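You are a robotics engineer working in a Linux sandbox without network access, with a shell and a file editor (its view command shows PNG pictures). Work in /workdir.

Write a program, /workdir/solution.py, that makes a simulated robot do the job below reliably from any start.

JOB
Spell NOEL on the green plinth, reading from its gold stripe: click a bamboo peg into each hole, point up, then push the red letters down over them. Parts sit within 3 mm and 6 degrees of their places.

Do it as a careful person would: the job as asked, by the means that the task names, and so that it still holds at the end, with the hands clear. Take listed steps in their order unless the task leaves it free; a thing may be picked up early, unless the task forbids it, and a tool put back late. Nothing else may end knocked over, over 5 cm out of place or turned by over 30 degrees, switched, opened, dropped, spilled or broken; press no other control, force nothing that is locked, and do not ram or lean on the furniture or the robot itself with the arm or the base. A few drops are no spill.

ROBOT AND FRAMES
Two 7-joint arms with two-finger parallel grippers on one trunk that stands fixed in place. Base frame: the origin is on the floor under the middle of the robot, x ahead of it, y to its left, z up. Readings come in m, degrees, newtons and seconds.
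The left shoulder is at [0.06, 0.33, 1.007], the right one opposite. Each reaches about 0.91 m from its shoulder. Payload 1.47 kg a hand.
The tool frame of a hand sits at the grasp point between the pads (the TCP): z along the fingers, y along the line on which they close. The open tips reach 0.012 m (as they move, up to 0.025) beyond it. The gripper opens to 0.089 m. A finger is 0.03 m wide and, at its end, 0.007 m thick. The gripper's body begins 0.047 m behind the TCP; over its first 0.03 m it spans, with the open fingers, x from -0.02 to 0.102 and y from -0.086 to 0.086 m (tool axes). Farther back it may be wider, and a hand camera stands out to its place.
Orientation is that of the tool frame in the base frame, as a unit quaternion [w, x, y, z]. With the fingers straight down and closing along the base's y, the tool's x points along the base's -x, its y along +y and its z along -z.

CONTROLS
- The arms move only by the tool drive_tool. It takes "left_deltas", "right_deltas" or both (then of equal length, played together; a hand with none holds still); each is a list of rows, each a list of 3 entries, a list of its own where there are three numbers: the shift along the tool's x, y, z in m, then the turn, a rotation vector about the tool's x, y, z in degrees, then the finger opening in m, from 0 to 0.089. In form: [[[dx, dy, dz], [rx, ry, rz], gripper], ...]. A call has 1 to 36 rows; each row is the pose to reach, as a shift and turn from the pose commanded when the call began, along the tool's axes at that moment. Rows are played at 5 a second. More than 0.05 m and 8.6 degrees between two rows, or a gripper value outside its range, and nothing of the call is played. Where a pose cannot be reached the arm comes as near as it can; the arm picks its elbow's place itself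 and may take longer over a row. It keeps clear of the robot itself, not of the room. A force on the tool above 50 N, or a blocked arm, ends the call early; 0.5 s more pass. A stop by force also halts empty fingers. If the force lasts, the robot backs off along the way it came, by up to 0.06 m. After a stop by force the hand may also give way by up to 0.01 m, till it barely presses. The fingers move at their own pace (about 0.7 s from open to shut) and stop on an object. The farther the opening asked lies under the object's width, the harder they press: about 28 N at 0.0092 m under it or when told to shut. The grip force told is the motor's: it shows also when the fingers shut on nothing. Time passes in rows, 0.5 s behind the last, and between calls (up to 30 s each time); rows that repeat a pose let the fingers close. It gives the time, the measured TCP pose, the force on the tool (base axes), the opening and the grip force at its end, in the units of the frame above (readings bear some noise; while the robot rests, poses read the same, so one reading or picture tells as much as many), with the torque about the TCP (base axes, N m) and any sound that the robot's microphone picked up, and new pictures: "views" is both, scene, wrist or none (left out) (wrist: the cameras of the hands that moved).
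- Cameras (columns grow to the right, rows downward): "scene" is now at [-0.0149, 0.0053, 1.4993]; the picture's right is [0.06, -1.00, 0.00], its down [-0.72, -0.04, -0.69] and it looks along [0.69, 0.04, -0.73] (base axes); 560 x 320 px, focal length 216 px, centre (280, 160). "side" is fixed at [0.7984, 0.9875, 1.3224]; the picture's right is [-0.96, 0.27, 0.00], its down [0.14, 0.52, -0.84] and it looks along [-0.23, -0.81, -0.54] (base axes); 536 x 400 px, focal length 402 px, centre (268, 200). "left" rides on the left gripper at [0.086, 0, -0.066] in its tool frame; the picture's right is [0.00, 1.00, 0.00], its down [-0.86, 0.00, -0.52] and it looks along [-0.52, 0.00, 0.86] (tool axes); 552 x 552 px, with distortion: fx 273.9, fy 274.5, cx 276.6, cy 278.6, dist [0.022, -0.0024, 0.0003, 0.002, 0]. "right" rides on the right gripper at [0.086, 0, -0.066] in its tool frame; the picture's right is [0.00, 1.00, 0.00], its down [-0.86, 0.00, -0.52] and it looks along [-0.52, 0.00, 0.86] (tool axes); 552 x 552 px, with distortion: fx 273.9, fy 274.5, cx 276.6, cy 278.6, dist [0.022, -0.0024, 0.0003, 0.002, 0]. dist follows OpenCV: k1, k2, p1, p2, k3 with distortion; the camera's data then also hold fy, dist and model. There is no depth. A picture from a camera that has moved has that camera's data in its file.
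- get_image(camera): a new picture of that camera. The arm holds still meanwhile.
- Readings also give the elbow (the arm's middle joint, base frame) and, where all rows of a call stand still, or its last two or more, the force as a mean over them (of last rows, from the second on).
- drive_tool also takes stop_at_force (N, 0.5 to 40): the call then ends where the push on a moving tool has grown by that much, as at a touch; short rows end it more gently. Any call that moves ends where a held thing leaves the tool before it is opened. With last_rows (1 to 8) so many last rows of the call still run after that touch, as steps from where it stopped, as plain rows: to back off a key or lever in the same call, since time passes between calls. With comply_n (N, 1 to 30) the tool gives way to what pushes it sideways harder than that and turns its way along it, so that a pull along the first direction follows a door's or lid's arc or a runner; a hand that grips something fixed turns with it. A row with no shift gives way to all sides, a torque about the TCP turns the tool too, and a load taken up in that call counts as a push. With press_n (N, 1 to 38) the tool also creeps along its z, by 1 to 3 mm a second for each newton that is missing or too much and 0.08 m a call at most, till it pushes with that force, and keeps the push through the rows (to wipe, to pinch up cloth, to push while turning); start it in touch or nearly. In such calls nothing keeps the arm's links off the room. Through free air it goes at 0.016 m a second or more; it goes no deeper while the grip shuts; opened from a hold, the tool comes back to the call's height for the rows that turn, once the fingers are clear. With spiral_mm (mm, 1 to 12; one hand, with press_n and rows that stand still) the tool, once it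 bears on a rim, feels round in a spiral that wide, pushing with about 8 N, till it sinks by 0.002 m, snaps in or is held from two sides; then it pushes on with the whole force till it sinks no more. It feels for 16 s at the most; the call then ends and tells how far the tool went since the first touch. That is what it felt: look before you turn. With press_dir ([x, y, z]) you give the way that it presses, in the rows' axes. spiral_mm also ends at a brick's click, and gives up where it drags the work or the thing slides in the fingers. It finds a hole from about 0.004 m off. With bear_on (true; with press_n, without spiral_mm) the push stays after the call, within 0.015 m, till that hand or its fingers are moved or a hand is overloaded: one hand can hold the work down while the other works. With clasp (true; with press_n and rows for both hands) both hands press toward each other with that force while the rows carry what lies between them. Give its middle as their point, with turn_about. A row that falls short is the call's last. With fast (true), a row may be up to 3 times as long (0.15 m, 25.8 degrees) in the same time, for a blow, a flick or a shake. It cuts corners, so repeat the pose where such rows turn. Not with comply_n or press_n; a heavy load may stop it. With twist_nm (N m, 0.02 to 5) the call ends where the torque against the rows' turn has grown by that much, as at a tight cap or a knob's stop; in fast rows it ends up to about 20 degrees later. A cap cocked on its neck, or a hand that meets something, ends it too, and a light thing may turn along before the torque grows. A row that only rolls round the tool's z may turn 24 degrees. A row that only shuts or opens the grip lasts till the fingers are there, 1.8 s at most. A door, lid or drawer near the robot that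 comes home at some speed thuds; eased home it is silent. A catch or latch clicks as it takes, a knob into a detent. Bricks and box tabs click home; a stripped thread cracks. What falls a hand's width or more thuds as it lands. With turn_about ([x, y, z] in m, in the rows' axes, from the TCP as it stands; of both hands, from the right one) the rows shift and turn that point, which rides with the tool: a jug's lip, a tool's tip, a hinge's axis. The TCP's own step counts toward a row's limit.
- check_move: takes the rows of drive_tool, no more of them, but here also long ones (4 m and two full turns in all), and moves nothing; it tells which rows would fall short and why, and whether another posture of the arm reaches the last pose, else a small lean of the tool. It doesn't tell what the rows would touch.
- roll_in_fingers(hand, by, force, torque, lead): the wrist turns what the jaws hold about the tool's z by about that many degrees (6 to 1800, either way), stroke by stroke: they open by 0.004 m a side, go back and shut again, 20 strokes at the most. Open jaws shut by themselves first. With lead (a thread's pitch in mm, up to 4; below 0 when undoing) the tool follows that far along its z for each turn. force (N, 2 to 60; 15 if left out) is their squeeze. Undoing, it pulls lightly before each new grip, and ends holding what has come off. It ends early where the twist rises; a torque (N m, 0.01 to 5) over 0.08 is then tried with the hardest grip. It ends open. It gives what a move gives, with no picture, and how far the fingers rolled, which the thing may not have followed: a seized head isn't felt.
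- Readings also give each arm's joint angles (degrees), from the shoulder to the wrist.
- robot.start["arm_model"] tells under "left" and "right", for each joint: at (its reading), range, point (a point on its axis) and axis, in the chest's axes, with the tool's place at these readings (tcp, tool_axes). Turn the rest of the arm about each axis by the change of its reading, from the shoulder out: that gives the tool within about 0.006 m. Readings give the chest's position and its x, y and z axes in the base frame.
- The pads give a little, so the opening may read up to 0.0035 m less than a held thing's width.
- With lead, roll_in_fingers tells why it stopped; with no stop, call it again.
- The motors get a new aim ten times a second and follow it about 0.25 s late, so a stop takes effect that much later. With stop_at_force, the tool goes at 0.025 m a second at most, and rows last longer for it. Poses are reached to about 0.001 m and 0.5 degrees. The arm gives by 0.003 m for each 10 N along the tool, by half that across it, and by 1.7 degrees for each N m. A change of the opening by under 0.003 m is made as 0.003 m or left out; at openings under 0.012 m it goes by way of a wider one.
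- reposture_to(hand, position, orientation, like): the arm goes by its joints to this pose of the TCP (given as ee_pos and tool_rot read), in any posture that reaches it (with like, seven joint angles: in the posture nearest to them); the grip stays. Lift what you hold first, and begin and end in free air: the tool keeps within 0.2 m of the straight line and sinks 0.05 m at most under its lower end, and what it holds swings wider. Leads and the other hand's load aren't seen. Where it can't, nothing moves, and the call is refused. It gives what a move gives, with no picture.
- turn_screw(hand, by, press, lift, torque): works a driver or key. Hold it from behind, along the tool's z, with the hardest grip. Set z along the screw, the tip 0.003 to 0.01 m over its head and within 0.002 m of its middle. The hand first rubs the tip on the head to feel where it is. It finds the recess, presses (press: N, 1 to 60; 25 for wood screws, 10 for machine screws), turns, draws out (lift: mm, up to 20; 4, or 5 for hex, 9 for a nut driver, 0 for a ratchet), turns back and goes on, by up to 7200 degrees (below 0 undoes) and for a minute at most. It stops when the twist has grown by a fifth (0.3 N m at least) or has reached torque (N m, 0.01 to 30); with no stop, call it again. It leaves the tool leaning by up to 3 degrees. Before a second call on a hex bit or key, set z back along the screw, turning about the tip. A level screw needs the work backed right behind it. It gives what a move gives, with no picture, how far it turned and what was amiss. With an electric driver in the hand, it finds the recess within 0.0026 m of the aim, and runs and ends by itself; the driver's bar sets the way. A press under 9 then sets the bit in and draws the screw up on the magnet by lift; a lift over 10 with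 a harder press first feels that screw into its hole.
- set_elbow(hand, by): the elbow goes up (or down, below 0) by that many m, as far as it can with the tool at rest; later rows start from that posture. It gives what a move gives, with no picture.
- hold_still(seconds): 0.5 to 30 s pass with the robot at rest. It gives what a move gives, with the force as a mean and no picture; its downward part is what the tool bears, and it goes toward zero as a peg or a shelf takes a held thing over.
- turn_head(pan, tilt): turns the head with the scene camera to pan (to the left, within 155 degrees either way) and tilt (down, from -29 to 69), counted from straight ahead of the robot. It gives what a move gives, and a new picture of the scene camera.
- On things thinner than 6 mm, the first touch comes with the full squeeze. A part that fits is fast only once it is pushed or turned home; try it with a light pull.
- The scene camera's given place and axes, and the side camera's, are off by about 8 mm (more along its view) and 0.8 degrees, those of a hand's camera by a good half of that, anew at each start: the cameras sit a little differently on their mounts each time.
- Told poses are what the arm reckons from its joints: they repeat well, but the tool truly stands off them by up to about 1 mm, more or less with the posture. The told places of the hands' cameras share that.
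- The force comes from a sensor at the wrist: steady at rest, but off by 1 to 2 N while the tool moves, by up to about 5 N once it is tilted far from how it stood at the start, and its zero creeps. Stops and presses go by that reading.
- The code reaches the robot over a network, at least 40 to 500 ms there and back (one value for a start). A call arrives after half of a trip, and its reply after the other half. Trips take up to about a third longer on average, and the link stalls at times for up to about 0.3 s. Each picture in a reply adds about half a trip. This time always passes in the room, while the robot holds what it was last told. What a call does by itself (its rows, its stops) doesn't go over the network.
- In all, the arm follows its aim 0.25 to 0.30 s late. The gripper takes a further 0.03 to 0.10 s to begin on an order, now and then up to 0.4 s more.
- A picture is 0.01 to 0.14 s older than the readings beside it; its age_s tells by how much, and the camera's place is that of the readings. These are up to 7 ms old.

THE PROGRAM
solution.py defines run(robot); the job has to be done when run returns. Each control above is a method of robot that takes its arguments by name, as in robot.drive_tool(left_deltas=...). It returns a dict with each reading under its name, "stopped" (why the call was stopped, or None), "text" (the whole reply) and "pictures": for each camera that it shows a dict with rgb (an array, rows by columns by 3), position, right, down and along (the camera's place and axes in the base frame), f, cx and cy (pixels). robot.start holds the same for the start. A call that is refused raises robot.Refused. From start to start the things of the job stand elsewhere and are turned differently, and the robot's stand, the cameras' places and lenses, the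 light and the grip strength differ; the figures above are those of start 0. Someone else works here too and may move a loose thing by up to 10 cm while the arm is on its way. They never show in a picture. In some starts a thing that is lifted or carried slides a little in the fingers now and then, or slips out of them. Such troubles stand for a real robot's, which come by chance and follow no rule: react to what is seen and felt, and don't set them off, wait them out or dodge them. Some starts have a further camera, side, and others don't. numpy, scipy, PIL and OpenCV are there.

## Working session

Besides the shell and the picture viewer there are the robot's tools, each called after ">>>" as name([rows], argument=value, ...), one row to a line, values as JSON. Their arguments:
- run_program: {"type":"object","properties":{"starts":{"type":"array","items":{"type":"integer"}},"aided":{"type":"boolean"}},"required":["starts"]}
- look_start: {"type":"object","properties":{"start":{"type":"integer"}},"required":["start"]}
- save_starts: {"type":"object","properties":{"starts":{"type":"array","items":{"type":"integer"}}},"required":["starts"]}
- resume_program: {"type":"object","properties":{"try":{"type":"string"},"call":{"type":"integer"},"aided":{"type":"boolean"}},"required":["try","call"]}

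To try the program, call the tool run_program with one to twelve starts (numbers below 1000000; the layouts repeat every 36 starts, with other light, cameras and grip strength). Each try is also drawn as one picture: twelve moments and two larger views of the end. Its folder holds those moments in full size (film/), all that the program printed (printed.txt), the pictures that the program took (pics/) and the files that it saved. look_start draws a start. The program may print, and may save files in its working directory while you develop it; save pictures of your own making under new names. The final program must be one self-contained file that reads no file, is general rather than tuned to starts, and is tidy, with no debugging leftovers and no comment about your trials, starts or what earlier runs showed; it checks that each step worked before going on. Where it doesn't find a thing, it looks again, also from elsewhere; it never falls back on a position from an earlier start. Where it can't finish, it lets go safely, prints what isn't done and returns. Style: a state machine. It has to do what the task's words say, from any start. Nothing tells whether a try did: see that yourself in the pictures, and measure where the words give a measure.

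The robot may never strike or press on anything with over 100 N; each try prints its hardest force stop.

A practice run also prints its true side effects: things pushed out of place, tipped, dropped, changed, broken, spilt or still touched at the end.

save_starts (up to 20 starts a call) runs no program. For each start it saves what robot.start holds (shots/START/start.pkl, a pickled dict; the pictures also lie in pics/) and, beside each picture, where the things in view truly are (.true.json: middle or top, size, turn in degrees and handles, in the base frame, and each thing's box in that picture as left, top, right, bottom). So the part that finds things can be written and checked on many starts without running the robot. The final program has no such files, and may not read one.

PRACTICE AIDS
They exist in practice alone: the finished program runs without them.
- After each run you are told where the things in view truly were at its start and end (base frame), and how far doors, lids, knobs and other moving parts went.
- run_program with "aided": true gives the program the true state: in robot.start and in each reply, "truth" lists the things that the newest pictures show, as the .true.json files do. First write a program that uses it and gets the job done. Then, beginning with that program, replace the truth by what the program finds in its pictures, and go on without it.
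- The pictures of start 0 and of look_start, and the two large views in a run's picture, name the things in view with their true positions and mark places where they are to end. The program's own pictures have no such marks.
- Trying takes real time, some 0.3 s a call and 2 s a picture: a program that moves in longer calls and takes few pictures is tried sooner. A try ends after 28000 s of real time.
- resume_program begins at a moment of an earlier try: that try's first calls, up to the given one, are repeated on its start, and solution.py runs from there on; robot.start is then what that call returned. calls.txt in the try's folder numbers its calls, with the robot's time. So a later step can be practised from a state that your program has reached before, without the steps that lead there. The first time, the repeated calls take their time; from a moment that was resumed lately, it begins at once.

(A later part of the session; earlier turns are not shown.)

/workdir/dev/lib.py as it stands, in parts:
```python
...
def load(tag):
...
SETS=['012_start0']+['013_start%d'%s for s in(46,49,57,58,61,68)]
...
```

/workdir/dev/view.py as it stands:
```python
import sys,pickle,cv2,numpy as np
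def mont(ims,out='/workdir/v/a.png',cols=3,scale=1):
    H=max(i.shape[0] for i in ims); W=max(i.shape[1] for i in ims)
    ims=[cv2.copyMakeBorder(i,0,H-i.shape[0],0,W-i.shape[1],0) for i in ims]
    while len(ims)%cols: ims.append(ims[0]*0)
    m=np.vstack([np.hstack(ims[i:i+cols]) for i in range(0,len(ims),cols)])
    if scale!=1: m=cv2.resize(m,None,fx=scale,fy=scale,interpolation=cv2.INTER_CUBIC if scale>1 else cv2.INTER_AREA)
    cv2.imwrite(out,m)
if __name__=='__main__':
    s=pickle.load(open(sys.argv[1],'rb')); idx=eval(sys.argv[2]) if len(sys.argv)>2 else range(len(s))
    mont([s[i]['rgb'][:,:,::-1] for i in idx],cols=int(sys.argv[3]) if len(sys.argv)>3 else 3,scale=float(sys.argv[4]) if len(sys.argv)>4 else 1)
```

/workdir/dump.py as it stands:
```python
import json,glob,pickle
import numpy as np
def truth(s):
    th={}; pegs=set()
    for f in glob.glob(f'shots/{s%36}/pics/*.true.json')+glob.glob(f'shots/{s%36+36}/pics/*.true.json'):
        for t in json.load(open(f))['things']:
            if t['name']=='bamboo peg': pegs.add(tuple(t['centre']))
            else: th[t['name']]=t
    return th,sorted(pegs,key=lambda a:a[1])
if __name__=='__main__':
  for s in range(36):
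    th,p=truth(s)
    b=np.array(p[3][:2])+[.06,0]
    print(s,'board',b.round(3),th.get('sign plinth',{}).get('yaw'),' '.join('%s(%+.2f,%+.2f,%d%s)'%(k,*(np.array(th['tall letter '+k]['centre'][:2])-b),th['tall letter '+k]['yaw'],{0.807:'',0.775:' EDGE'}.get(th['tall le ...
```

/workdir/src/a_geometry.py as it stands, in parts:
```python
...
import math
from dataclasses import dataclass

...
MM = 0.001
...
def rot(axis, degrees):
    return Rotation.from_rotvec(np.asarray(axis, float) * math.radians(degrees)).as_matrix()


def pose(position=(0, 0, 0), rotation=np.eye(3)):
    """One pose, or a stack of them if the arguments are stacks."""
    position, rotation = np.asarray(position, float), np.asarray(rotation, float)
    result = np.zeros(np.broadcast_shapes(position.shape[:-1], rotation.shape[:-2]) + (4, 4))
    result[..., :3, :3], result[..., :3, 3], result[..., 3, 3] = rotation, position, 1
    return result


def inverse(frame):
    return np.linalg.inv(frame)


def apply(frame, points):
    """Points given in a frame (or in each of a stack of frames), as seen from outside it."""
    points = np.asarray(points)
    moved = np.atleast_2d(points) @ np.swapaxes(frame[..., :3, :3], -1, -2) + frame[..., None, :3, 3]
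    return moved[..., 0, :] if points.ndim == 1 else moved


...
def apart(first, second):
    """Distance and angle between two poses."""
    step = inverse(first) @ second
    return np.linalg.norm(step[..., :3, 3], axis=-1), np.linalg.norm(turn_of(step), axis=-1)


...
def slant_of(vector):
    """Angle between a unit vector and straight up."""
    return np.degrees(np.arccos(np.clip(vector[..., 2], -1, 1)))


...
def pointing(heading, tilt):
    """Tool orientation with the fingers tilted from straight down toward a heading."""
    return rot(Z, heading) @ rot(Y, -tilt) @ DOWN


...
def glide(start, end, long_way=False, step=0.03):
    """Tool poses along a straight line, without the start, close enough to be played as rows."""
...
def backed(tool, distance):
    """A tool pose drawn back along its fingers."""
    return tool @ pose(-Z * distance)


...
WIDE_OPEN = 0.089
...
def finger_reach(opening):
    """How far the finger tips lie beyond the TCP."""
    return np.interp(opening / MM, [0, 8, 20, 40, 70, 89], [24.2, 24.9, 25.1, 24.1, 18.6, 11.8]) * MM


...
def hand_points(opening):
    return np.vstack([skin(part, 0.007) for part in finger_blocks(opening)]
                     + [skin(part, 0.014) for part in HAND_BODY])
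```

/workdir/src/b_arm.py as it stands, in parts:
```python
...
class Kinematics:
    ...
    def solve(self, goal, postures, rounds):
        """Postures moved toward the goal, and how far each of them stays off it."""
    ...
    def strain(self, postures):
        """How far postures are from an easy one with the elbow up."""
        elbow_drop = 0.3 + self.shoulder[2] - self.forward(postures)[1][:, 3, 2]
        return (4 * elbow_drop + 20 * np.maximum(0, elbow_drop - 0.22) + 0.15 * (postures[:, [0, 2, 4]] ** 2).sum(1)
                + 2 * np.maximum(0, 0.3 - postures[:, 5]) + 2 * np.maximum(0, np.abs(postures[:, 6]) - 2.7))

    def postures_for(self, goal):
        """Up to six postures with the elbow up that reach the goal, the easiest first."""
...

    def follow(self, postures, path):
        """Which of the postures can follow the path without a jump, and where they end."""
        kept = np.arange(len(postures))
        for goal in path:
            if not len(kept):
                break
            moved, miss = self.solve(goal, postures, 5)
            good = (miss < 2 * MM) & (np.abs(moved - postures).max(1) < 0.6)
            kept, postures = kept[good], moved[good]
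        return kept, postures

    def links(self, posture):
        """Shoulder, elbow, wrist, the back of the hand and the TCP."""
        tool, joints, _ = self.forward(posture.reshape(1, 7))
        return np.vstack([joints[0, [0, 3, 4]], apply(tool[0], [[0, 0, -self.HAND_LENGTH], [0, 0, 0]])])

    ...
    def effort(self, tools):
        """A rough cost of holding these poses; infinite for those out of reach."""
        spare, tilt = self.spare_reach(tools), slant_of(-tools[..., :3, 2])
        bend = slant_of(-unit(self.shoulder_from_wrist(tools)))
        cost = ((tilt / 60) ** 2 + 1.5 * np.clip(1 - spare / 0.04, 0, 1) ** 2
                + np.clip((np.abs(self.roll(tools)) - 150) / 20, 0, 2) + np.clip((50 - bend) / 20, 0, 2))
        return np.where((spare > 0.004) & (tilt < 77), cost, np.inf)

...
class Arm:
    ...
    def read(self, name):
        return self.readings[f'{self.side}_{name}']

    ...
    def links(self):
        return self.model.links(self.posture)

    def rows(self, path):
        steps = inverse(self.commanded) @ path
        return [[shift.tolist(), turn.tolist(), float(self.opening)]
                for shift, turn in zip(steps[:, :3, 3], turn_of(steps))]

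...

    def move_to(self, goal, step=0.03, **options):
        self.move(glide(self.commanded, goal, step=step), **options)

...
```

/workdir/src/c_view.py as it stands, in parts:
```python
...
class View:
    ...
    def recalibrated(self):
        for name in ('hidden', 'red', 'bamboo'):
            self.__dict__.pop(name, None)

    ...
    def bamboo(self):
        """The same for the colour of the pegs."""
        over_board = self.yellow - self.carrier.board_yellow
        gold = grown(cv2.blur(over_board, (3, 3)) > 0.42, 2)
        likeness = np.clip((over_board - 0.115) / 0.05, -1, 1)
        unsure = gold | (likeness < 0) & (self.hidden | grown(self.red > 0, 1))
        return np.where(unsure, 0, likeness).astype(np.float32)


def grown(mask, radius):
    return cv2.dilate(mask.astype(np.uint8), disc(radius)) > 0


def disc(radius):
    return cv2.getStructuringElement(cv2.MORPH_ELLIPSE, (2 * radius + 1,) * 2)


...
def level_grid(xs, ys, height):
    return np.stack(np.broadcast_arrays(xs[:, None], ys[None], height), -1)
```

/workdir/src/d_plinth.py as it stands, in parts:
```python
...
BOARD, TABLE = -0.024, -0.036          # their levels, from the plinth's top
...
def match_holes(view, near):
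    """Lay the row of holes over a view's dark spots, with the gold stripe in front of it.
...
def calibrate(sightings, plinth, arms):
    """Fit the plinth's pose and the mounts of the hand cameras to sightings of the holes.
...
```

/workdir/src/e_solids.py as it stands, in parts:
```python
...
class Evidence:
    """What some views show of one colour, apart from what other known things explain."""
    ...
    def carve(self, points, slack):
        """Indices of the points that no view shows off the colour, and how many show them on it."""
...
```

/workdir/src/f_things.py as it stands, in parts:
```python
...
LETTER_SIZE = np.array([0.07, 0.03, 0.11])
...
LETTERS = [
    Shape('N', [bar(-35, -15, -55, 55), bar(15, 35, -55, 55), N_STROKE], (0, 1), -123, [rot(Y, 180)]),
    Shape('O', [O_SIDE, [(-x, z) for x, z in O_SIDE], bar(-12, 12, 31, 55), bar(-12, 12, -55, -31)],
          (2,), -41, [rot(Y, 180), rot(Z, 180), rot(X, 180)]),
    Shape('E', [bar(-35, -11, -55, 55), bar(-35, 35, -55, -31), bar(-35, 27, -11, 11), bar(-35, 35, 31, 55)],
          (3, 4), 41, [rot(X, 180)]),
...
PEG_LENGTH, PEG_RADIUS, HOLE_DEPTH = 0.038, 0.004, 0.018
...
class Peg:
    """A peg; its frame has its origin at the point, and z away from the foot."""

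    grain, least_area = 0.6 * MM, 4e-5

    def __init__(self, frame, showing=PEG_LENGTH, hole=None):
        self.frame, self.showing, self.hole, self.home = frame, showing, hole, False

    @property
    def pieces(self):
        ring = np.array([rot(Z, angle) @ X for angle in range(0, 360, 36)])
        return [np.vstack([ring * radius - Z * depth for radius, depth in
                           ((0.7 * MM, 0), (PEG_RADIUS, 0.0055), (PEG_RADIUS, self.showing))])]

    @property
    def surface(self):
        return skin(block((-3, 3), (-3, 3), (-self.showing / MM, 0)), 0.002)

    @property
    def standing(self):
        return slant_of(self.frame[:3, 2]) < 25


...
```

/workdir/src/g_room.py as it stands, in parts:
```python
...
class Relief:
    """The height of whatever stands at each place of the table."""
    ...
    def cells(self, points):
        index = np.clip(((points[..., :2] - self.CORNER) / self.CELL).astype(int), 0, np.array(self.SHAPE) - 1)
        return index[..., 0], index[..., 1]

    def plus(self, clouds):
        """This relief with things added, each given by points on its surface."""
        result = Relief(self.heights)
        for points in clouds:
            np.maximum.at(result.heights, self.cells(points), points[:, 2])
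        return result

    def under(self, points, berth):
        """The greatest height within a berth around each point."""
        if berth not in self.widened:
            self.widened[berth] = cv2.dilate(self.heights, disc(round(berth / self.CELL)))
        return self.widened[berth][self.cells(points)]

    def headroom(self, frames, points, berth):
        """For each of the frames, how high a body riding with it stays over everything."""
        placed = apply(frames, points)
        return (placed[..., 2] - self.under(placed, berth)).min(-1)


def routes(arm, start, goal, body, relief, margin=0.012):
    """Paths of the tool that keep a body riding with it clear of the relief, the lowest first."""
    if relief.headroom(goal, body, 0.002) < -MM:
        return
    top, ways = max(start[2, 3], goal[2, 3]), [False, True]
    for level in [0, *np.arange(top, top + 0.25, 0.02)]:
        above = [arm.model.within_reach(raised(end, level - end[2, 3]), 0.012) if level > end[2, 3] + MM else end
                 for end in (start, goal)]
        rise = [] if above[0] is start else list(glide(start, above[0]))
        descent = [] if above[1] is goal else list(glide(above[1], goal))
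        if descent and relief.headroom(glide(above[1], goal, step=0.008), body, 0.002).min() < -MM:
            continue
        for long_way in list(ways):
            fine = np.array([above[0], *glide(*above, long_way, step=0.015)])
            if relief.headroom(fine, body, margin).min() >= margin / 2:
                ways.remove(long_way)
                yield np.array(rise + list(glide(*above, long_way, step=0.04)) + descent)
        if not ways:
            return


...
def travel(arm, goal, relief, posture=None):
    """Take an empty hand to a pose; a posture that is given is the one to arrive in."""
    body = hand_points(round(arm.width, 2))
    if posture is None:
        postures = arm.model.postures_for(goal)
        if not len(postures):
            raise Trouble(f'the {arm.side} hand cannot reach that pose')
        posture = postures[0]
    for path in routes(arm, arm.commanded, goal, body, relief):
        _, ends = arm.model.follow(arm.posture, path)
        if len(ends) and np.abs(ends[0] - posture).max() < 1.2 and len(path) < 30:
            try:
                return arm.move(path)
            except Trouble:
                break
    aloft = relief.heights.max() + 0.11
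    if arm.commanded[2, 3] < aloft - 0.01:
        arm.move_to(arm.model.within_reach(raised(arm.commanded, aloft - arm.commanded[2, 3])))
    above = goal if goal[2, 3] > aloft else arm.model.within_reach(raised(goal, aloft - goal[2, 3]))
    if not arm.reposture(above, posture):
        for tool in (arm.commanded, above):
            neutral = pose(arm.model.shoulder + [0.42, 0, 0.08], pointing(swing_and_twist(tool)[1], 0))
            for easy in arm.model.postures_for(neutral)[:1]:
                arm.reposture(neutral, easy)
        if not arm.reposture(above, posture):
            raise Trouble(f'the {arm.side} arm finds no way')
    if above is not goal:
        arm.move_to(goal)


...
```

View /workdir/v/a.png

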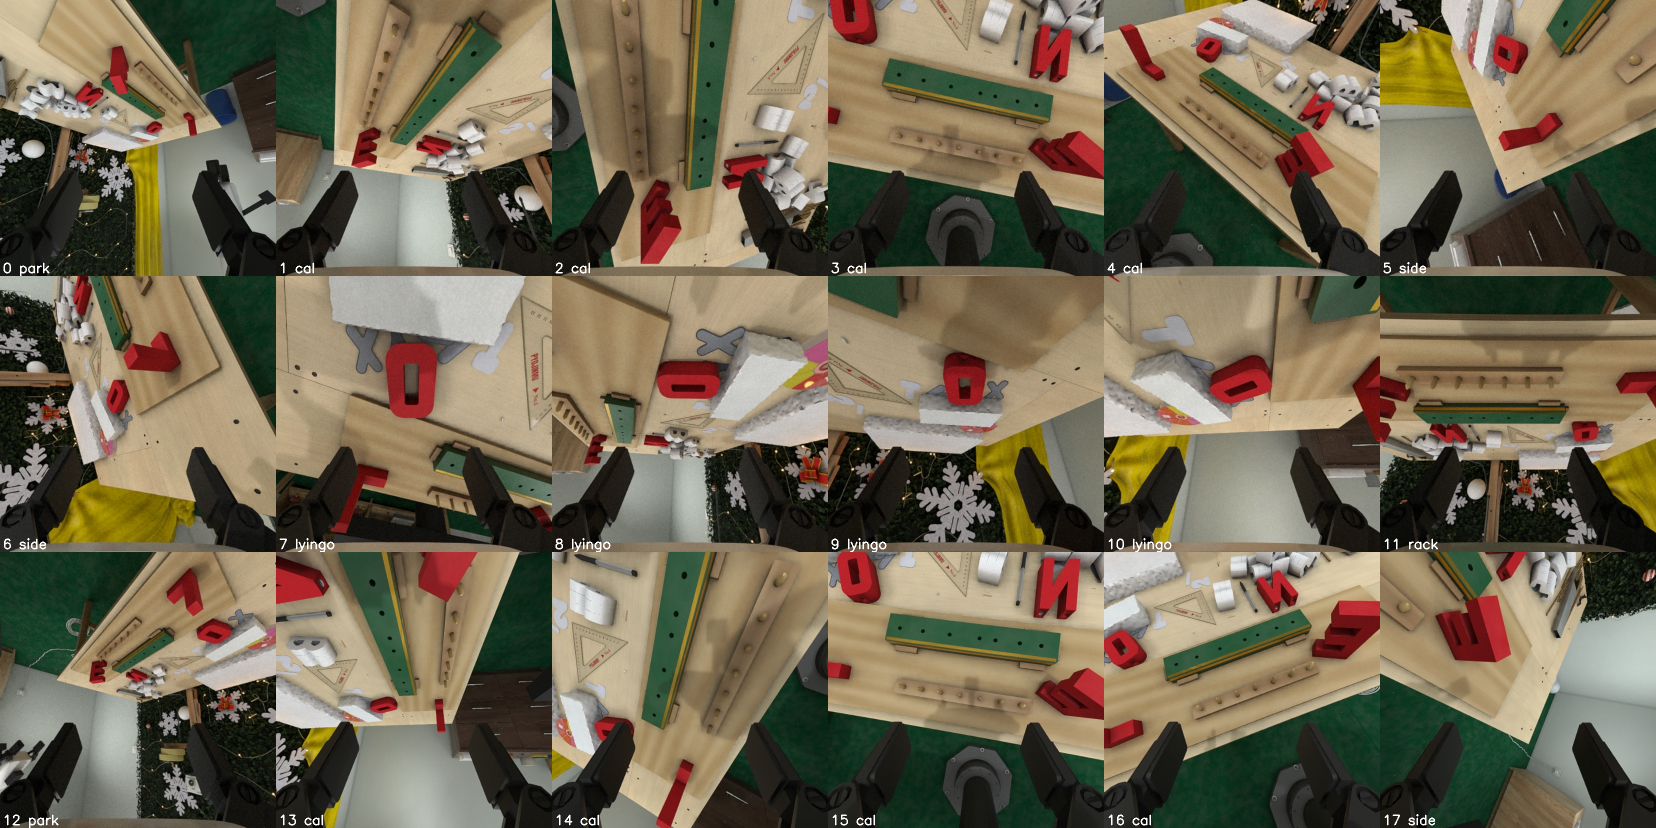

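```bash
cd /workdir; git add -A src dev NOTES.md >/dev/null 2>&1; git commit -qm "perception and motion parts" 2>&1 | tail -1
python - <<'E'
import re
p='/workdir/src/b_arm.py'; s=open(p).read()
old=s[s.index('    def follow(self'):s.index('    def links(self, posture)')]
new='''    def follow(self, postures, path):
        """The postures along a path, from each of those that can follow it without a jump."""
        trails = np.array(postures)[:, None]
        for goal in path:
            if len(trails):
                moved, miss = self.solve(goal, trails[:, -1], 5)
                good = (miss < 2 * MM) & (np.abs(moved - trails[:, -1]).max(1) < 0.6)
                trails = np.concatenate([trails, moved[:, None]], 1)[good]
        return trails

'''
s=s.replace(old,new)
s=s.replace('''    def move_to(self, goal''','''    def can_follow(self, path):
        """Ask the robot whether the hand would get along a path."""
        picked = np.unique(np.linspace(0, len(path) - 1, 36).round().astype(int))
        reply = self.robot.check_move(**{f'{self.side}_deltas': self.rows(np.asarray(path)[picked])})
        return f'{self.side} hand would fall short' not in reply

    def move_to(self, goal''')
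open(p,'w').write(s)
p='/workdir/src/g_room.py'; s=open(p).read()
s=s.replace('''        _, ends = arm.model.follow(arm.posture, path)
        if len(ends) and np.abs(ends[0] - posture).max() < 1.2 and len(path) < 30:''','''        trails = arm.model.follow(arm.posture, path)
        if len(trails) and np.abs(trails[0, -1] - posture).max() < 1.2 and len(path) < 30:''')
s=s.replace('''def routes(arm''','''KIT = [((-370, 370), (-180, 60), BOARD), ((-140, 140), (-132, -108), -0.012),       # board, rack,
       ((-190, 190), (-44, 44), -0.012), ((-175, 175), (-30, 30), 0.0)]             # cradle, plinth


def kit_levels(points):
    """The level of the table or the kit under points, all in the plinth's frame."""
    x, y, levels = points[..., 0] / MM, points[..., 1] / MM, TABLE
    for (left, right), (near, far), level in KIT:
        levels = np.where((left < x) & (x < right) & (near < y) & (y < far), level, levels)
    return levels


def kit_relief(plinth):
    middles = [corner + (np.arange(size) + 0.5) * Relief.CELL for corner, size in zip(Relief.CORNER, Relief.SHAPE)]
    return Relief(plinth[2, 3] + kit_levels(apply(inverse(plinth), level_grid(*middles, 0.0))))


def find_clutter(views, plinth):
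    """Points within the other things that lie around the board."""
    points = np.mgrid[-0.62:0.62:0.007, -0.18:0.3:0.007, TABLE + 0.008:0.12:0.007].reshape(3, -1).T
    points = apply(plinth, points[kit_levels(points) == TABLE])
    kept, votes = Evidence(views, 'pale').carve(points, 0)
    return points[kept[votes >= 3]]


def routes(arm''')
open(p,'w').write(s)
p='/workdir/src/c_view.py'; s=open(p).read()
s=s.replace('''        return np.where(unsure, 0, likeness).astype(np.float32)
''','''        return np.where(unsure, 0, likeness).astype(np.float32)

    @functools.cached_property
    def pale(self):
        """The same for white, grey and black, which belong to neither the table nor the kit."""
        pale = (self.yellow < self.carrier.board_yellow - 0.2) & ~self.green
        return np.where(self.hidden | grown(self.red > 0, 1), 0, 2 * pale - 1).astype(np.float32)
''')
s=s.replace("('hidden', 'red', 'bamboo')","('hidden', 'red', 'bamboo', 'pale')")
open(p,'w').write(s)
E
cat > dev/t7.py <<'E'
from lib import *
ims=[]
for t in SETS[:6]:
    d,V=load(t); P=d['plinth']
    S=[(v,*m[:2]) for v in V if v.tag in('cal','side') and (m:=match_holes(v,P))]; P,res=calibrate(S,P,list({v.carrier for v in V})); [v.recalibrated() for v in V]; t0=time.time()
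    W=[v for v in V if not v.tag.startswith('lying') and v.tag!='rack']
    c=find_clutter(W,P); print(t,len(c),time.time()-t0)
    R=kit_relief(P).plus([c]); h=cv2.dilate(R.heights,disc(2))
    i,j=R.cells(P[:3,3]); h=h[i-110:i+160,j-330:j+330][::-1,::-1]
    ims.append(cv2.applyColorMap(((h-.735)/.16*255).clip(0,255).astype(np.uint8),cv2.COLORMAP_JET))
mont(ims,cols=2)
E
cd dev && python t7.py
```

```text
bash: line 62: git: command not found
012_start0 23702 0.5843520164489746
013_start46 27022 0.4417262077331543
013_start49 28319 0.44147181510925293
013_start57 26413 0.4450845718383789
013_start58 25353 0.5227255821228027
013_start61 26967 0.4290578365325928
```

View /workdir/v/a.png

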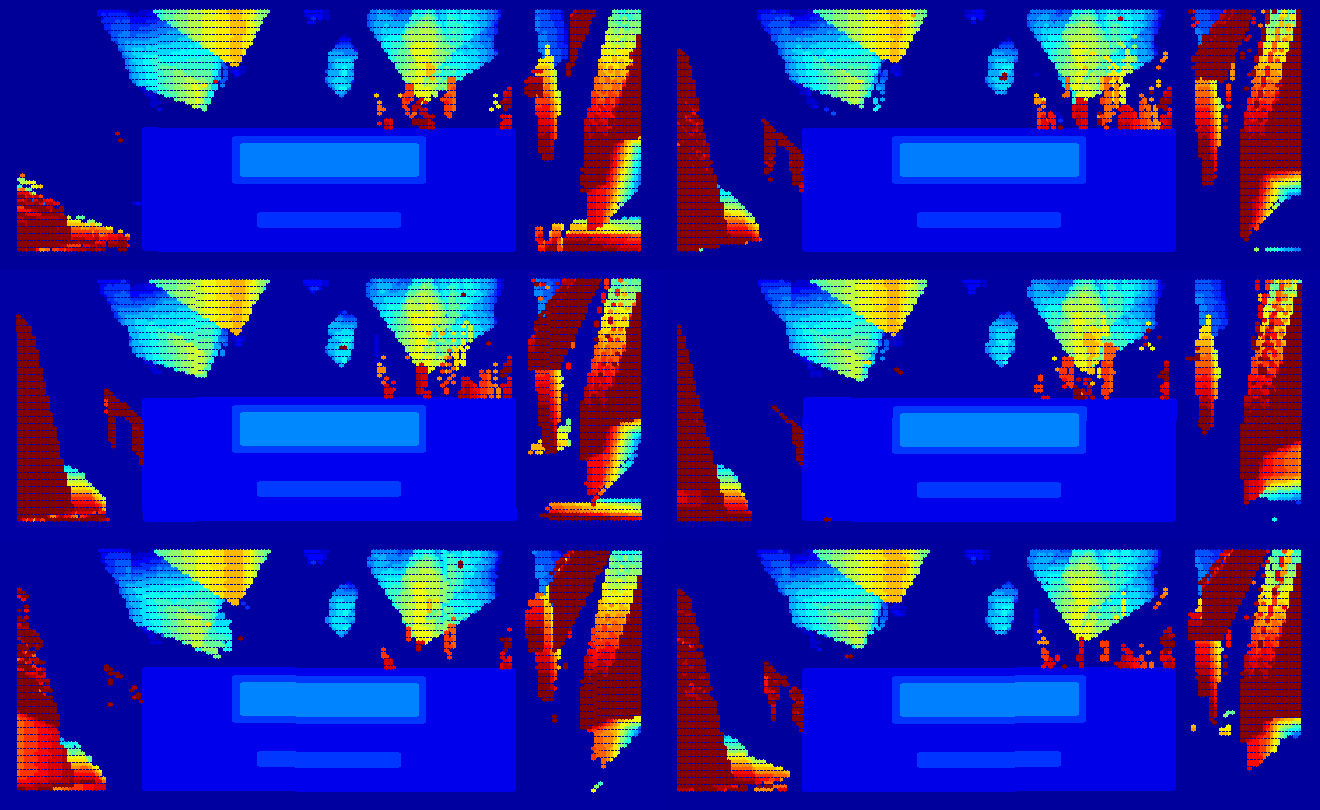

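```bash
cd /workdir; python - <<'E'
p='/workdir/src/g_room.py'; s=open(p).read()
old=s[s.index('def find_clutter'):s.index('def routes(')]
new='''def find_clutter(views, plinth):
    """Points within the other things that stand on the table around the board."""
    grid = np.moveaxis(np.mgrid[-0.6:0.6:0.006, -0.18:0.3:0.006, TABLE + 0.006:0.12:0.006], 0, 3)
    columns = apply(plinth, grid[kit_levels(grid[:, :, 0]) == TABLE])
    kept, votes = Evidence(views, 'pale').carve(columns.reshape(-1, 3), 0)
    solid = np.zeros(columns.shape[:2], bool)
    solid.ravel()[kept[votes >= 2]] = True
    return columns[np.cumprod(solid, axis=1) > 0]


'''
open(p,'w').write(s.replace(old,new))
E
cat > src/h_plans.py <<'E'
# ---------------------------------------------------------------------------- grasps

@dataclass(eq=False)
class Grasp:
    """A way to hold a thing."""

    tool: np.ndarray       # in the thing's frame
    span: float            # the thing's size between the pads
    width: float           # what is left of it in the grip
    opening: float         # for coming and leaving
    run_up: float          # from where the hand comes, back along the fingers
    cost: float
    seats: bool = True     # whether the thing can be pushed home in it

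    @property
    def body(self):
        """The room that the hand needs to come, shut and leave."""
        return swept_hand(round(self.opening, 3), round(self.width, 3))


@functools.lru_cache(None)
def swept_hand(opening, width):
    return np.vstack([hand_points(width), hand_points(opening), hand_points(opening)[::2] - Z * 0.03])


FOAM_SQUASH = 0.585
PAD_HALF_WIDTH, PAD_LENGTH, PALM = 0.015, 0.042, 0.043


def letter_grasps_from(shape, closing, fingers):
    """The best few grasps of a letter for a direction of closing and of the fingers."""
    turn = np.c_[np.cross(closing, fingers), closing, fingers]
    across, between, deep = (shape.surface @ turn).T
    ahead, options = np.flatnonzero(np.abs(fingers) > 0.01), []
    for aside in np.linspace(-48, 48, 25) * MM:
        corners = (aside + np.array([[-1], [1]]) * PAD_HALF_WIDTH) * turn[ahead, 0] * np.sign(fingers[ahead])
        inside_far_faces = ((LETTER_SIZE[ahead] / 2 - 4 * MM - corners) / np.abs(fingers[ahead])).min()
        for tip in min(inside_far_faces, deep.min() + PALM + 0.025) - np.array([0, 0.012, 0.024]):
            lane = (np.abs(across - aside) < PAD_HALF_WIDTH + 5 * MM) & (deep < tip + 5 * MM)
            pads = (np.abs(across - aside) < PAD_HALF_WIDTH) & (np.abs(deep - tip + PAD_LENGTH / 2) < PAD_LENGTH / 2)
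            if pads.any():
                low, high = between[lane].min(), between[lane].max()
                area = min((between[pads] < low + MM).sum(), (between[pads] > high - MM).sum()) * 2.5 ** 2
                width = FOAM_SQUASH * (high - low)
                tool = pose(turn @ [aside, (low + high) / 2, tip - finger_reach(width)], turn)
                lever = np.hypot(across[pads].mean() - across.mean(), deep[pads].mean() - deep.mean())
                cost = 1.5 * max(0, 1 - area / 800) + lever / 0.1 + 5 * max(0, tip - deep.min() - 0.05)
                if area > 300:
                    options.append(Grasp(tool, high - low, width, min(high - low + 0.022, WIDE_OPEN),
                                         tip - deep.min() + 0.02, cost, seats=closing is Y))
    kept = []
    for grasp in sorted(options, key=lambda option: option.cost):
        if len(kept) < 3 and all(apart(grasp.tool, other.tool)[0] > 0.02 for other in kept):
            kept.append(grasp)
    return kept


@functools.lru_cache(None)
def letter_grasps(shape):
    """Grasps by the faces and by the sides.  The latter squash the holes out of their places."""
    grasps = [grasp for closing in (Y, X) for angle in range(0, 360, 15)
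              for grasp in letter_grasps_from(shape, closing, rot(closing, angle) @ -Z)]
    return grasps + [replace(grasp, tool=grasp.tool @ pose(rotation=rot(Z, 180))) for grasp in grasps]


def peg_grasp(tilt, corner, side, cost):
    """A grasp with the tool tilted from the peg's axis, and one corner of the pads at a given place."""
    turn = pointing(0, tilt)
    width = 2 * PEG_RADIUS
    tool = pose(corner - turn @ [side * PAD_HALF_WIDTH, 0, finger_reach(width)], turn)
    return Grasp(tool, width, width, 0.024, 0.035, cost)


def peg_grasps(peg):
    """A standing peg is taken by its top; a lying one as far toward its point as is safe."""
    if peg.standing:
        return [peg_grasp(sign * tilt, np.array([sign * aside, 0, -14]) * MM, sign, cost) for sign in (1, -1)
                for tilt, aside, cost in ((30, 0, 0), (15, -8, 0.25), (0, -15, 0.5), (42, 0, 0.2))]
    return [replace(peg_grasp(sign * tilt, np.array([sign * 3, 0, -8]) * MM, -sign, cost), seats=False)
            for sign in (1, -1) for tilt, cost in ((45, 0), (35, 0.3), (55, 0.3))]


# ---------------------------------------------------------------------------- plans

@dataclass(eq=False)
class Place:
    """A pose of a thing, with the shifts from it by which the thing is brought or taken away."""

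    frame: np.ndarray
    way: list
    cost: float = 0.0
    exacting: bool = False     # only for grasps that can push the thing home
    home: bool = False
    hole: int = None


@dataclass(eq=False)
class Move:
    """One arm takes a thing from one place to another."""

    arm: Arm
    grasp: Grasp
    source: Place
    target: Place
    carry: np.ndarray = None
    trail: np.ndarray = None   # the arm's postures on the whole way

    @property
    def pick(self):
        return self.source.frame @ self.grasp.tool

    @property
    def drop(self):
        return self.target.frame @ self.grasp.tool

    @property
    def ready(self):
        return backed(self.pick, self.grasp.run_up)

    @property
    def way_out(self):
        return [pose(shift) @ self.pick for shift in (0 * Z, *self.source.way)]

    @property
    def way_in(self):
        return [pose(shift) @ self.drop for shift in (*self.target.way[::-1], 0 * Z)]

    @property
    def path(self):
        return [*glide_through([self.ready, *self.way_out]), *self.carry,
                *glide_through([*self.way_in, backed(self.drop, self.grasp.run_up)])]


def glide_through(tools, step=0.03):
    return [row for start, end in itertools.pairwise(tools) for row in glide(start, end, step=step)]


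class Planner:
    """Finds the cheapest chain of moves that takes a thing to a goal, by way of resting places.

    Costs begin as rough guesses; only those on the cheapest chain are looked into more closely.
    """

    REGRASP = 2.0

    def __init__(self, arms, solid, grasps, sources, stages, goals, obstacles, clutter, blamed):
        self.arms, self.solid, self.grasps, self.places = arms, solid, grasps, [*sources, *stages, *goals]
        self.sources, self.stages, self.goals = np.split(
            np.arange(len(self.places)), np.cumsum([len(sources), len(stages)]))
        self.obstacles, self.clutter = obstacles, clutter
        self.everything = Relief(np.maximum(obstacles.heights, clutter.heights))
        self.frames = np.array([place.frame for place in self.places])
        self.tools = self.frames[:, None] @ np.array([grasp.tool for grasp in grasps])
        self.costs = np.array([self.rough_costs(arm, blamed) for arm in arms])
        self.cleared, self.rehearsed, self.holder = set(), {}, None

    def rough_costs(self, arm, blamed):
        """For each place and grasp; poses at which this arm has had trouble cost more."""
        run_ups = pose(-Z * np.array([[grasp.run_up] for grasp in self.grasps]))
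        costs = np.maximum(arm.model.effort(self.tools), arm.model.effort(self.tools @ run_ups))
        costs += np.add.outer([place.cost for place in self.places], [grasp.cost / 2 for grasp in self.grasps])
        costs[np.outer([place.exacting for place in self.places], [not g.seats for g in self.grasps])] = np.inf
        for culprit, tool in blamed:
            costs += 1.5 * (culprit is arm) * (np.abs(self.tools - tool) @ [1, 1, 1, 8] < 0.25).all(-1)
        distances, angles = apart(arm.commanded, self.tools[self.sources].reshape(-1, 4, 4))
        costs[self.sources] += (0.6 * distances + angles / 400).reshape(len(self.sources), -1)
        return costs

    def begin_in_hand(self, arm):
        """The thing is in that arm's hand already, in the first of the grasps."""
        self.holder = arm
        self.costs[:, self.sources] = np.inf
        self.costs[self.arms.index(arm), self.sources, 0] = 0
        self.cleared.update(self.sources)

    def cheapest_chain(self):
        """Its cost, and its moves as the numbers of an arm, two places and a grasp."""
        to_go = np.full(len(self.places), np.inf)
        to_go[self.goals] = 0
        for _ in range(2):
            onward = (self.costs + to_go[:, None]).min(1, keepdims=True)
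            to_go[self.stages] = (self.costs[:, self.stages] + onward).min((0, 2), initial=np.inf) + self.REGRASP
        total, chain, here = 0.0, [], self.sources
        while here[0] not in self.goals:
            there = np.flatnonzero(to_go < to_go[here[0]])
            grasps = np.flatnonzero(np.isfinite(self.costs[:, here]).any((0, 1)))
            if not len(grasps):
                return np.inf, []
            costs = self.costs[..., grasps]
            haul = np.abs(self.frames[here, None] - self.frames[there]).sum(2) @ [0.07, 0.07, 0.07, 0.8]
            steps = costs[:, here, None] + costs[:, None, there] + (haul + to_go[there])[..., None]
            if not np.isfinite(steps.min()):
                return np.inf, []
            arm, source, target, grasp = np.unravel_index(steps.argmin(), steps.shape)
            total += steps.min() - to_go[there[target]] + self.REGRASP * bool(chain)
            chain.append((arm, here[source], there[target], grasps[grasp]))
            here = there[target:target + 1]
        return total, chain

    def clear(self, place):
        """Strike out the grasps for which there is no room at a place, and mark the tight ones."""
        self.cleared.add(place)
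        for index in np.flatnonzero(np.isfinite(self.costs[:, place]).any(0)):
            points = apply(self.tools[place, index], self.grasps[index].body)
            points = points[points[:, 2] < self.frames[place, 2, 3] + 0.16]
            touching, tight, cluttered = ((points[:, 2] < relief.under(points, berth) + gap).sum()
                                          for relief, berth, gap in ((self.obstacles, 2 * MM, 0.4 * MM),
                                                                     (self.obstacles, 8 * MM, 2.5 * MM),
                                                                     (self.clutter, 4 * MM, 0)))
            self.costs[:, place, index] += np.inf if touching else (tight > 0) + 0.5 * math.sqrt(cluttered)

    def rehearse(self, arm, source, target, grasp):
        """The move with a route and the postures for it; None if there are none."""
        move = Move(self.arms[arm], self.grasps[grasp], self.places[source], self.places[target])
        model, holding = move.arm.model, self.holder is not None and source in self.sources
        hand = hand_points(round(move.grasp.width, 3))
        body = np.vstack([hand, apply(inverse(move.grasp.tool), self.solid.sparse)])
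        for way in (move.way_out[1:], move.way_in[:-1]):
            if len(way) > 1 and self.obstacles.headroom(np.array(glide_through(way, 0.01)), body, 0.004).min() < 0:
                return None
        postures = move.arm.posture if holding else model.postures_for(move.ready)
        postures = postures[np.argsort(model.strain(postures) + np.abs(postures - move.arm.posture).max(1))]
        for move.carry in routes(move.arm, move.way_out[-1], move.way_in[0], body, self.everything):
            skipped = len(glide(move.ready, move.pick)) * holding
            trails = model.follow(postures, move.path[skipped:])
            if len(trails):
                move.trail = trails[0]
                return move
        return None

    def plan(self):
        """The cost of the cheapest chain that stands a closer look, and its first move."""
        while len(self.rehearsed) < 60:
            cost, chain = self.cheapest_chain()
            if not chain:
                break
            unseen = {place for step in chain for place in step[1:3]} - self.cleared
            for place in unseen:
                self.clear(place)
            if not unseen and all(self.works(step) for step in chain):
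                return cost, self.rehearsed[chain[0]]
        return np.inf, None

    def works(self, step):
        """Whether a move stands its rehearsal; if not, its two ends get dearer, and at last are struck out."""
        arm, source, target, grasp = step
        again = step in self.rehearsed
        if not again:
            self.rehearsed[step] = self.rehearse(*step)
        if self.rehearsed[step] is None:
            self.costs[arm, source, grasp] += 0.25
            self.costs[arm, target, grasp] += np.inf if again else 0.5
        return self.rehearsed[step] is not None
E
sed -i 's/from dataclasses import dataclass/from dataclasses import dataclass, replace/' src/a_geometry.py
python - <<'E'
p='/workdir/src/f_things.py'; s=open(p).read()
s=s.replace('''    @property
    def standing(self):''','''    sparse = surface

    @property
    def standing(self):''')
open(p,'w').write(s)
E
cd dev; python t7.py; python - <<'E'
from lib import *
for s in LETTERS:
    t=time.time(); g=letter_grasps(s); print(s.name,len(g),round(time.time()-t,2))
    for x in g[:len(g)//2]:
        a=round(float(slant_of(-x.tool[:3,2])))
        if a in(0,45) and x.tool[:3,2][:2].sum()>=-.01: print('  ',x.seats,a,(x.tool[:3,3]*1e3).round(),round(x.span,3),round(x.run_up,3),round(x.cost,2))
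for g in peg_grasps(Peg(np.eye(4)))+peg_grasps(Peg(pose(rotation=rot(Y,90)))): print((g.tool[:3,3]*1e3).round(1),g.tool[:3,2].round(2),(apply(g.tool,hand_points(.008))[:,2].min()*1e3).round(1))
E
```

```text
012_start0 9578 0.6147580146789551
013_start46 9624 0.4460775852203369
013_start49 8655 0.5230281352996826
013_start57 9176 0.5056412220001221
013_start58 9306 0.5477824211120605
013_start61 8392 0.4649059772491455
N 288 0.33
   True 0 [ 0.  0. 12.] 0.03 0.088 0.16
   True 0 [20.  0. 24.] 0.03 0.076 0.28
   True 0 [-20.   0.  24.] 0.03 0.076 0.3
   True 45 [-15.   0.  15.] 0.03 0.088 0.22
   True 45 [-32.   0.  -2.] 0.03 0.088 0.35
   True 45 [-9.  0. 37.] 0.03 0.076 0.38
   False 0 [ 0.  0. 11.] 0.07 0.088 0.16
   False 0 [ 0.  0. 35.] 0.07 0.064 0.32
   False 0 [  0. -20.  23.] 0.07 0.076 0.97
   False 45 [  0. -17.  11.] 0.07 0.074 0.3
   False 45 [  0. -17.  33.] 0.07 0.058 0.46
   False 45 [  0. -18. -10.] 0.07 0.088 0.52
O 272 0.33
   True 0 [16.  0. 12.] 0.03 0.088 0.27
   True 0 [-16.   0.  12.] 0.03 0.088 0.27
   True 0 [ 0.  0. 36.] 0.03 0.064 0.31
   True 45 [-14.   0.   3.] 0.03 0.088 0.24
   True 45 [-8.  0. 25.] 0.03 0.076 0.28
   True 45 [-34.   0.  17.] 0.03 0.064 0.32
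   False 0 [ 0.  0. 11.] 0.07 0.088 0.16
   False 0 [ 0.  0. 35.] 0.07 0.064 0.41
   False 0 [  0. -20.  23.] 0.07 0.076 1.03
   False 45 [  0. -17.  11.] 0.07 0.074 0.3
   False 45 [  0. -18. -10.] 0.07 0.088 0.53
   False 45 [  0. -17.  33.] 0.07 0.058 0.72
E 232 0.33
   True 0 [-4.  0. 12.] 0.03 0.088 0.14
   True 0 [-24.   0.  24.] 0.03 0.076 0.33
   True 0 [-4.  0. 36.] 0.03 0.064 0.33
   True 45 [-17.   0.  12.] 0.03 0.088 0.23
   True 45 [-32.   0.  -2.] 0.03 0.088 0.34
   True 45 [-12.   0.  34.] 0.03 0.076 0.35
   False 0 [ 0.  0. 35.] 0.07 0.064 0.53
   False 45 [  0. -17.  45.] 0.07 0.05 0.89
L 270 0.28
   True 0 [-16.   0.  12.] 0.03 0.088 0.28
   True 0 [-16.   0.  36.] 0.03 0.064 0.44
   True 0 [-36.   0.  12.] 0.03 0.088 0.67
   True 45 [-29.   0.   0.] 0.03 0.088 0.25
   True 45 [-23.   0.  23.] 0.03 0.076 0.36
   True 45 [-20.   0.  43.] 0.03 0.064 0.53
   False 0 [-23.   0.  12.] 0.025 0.088 0.28
   False 0 [-23.   0.  36.] 0.025 0.064 0.44
   False 0 [-23. -20.  24.] 0.025 0.076 1.07
   False 45 [-23. -17.  12.] 0.025 0.074 0.39
   False 45 [-23. -17.  34.] 0.025 0.058 0.58
   False 45 [-23. -17.  57.] 0.025 0.042 1.17
[ 0.5  0.  15.1] [ 0.5   0.   -0.87] -14.0
[ 0.   0.  13.9] [ 0.26  0.   -0.97] -14.0
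[ 0.   0.  10.9] [ 0.  0. -1.] -14.0
[-5.5  0.  14.5] [ 0.67  0.   -0.74] -17.2
[-0.5  0.  15.1] [-0.5   0.   -0.87] -14.0
[-0.   0.  13.9] [-0.26  0.   -0.97] -14.0
[ 0.   0.  10.9] [ 0.  0. -1.] -14.0
[ 5.5  0.  14.5] [-0.67  0.   -0.74] -14.0
[-25.2   0.   -1. ] [ 0.71  0.   -0.71] -39.2
[-23.6   0.    3.8] [ 0.57  0.   -0.82] -25.2
[-26.   0.  -6.] [ 0.82  0.   -0.57] -65.0
[25.2  0.  -1. ] [-0.71  0.   -0.71] -29.2
[23.6  0.   3.8] [-0.57  0.   -0.82] -25.2
[26.  0. -6.] [-0.82  0.   -0.57] -32.6
```

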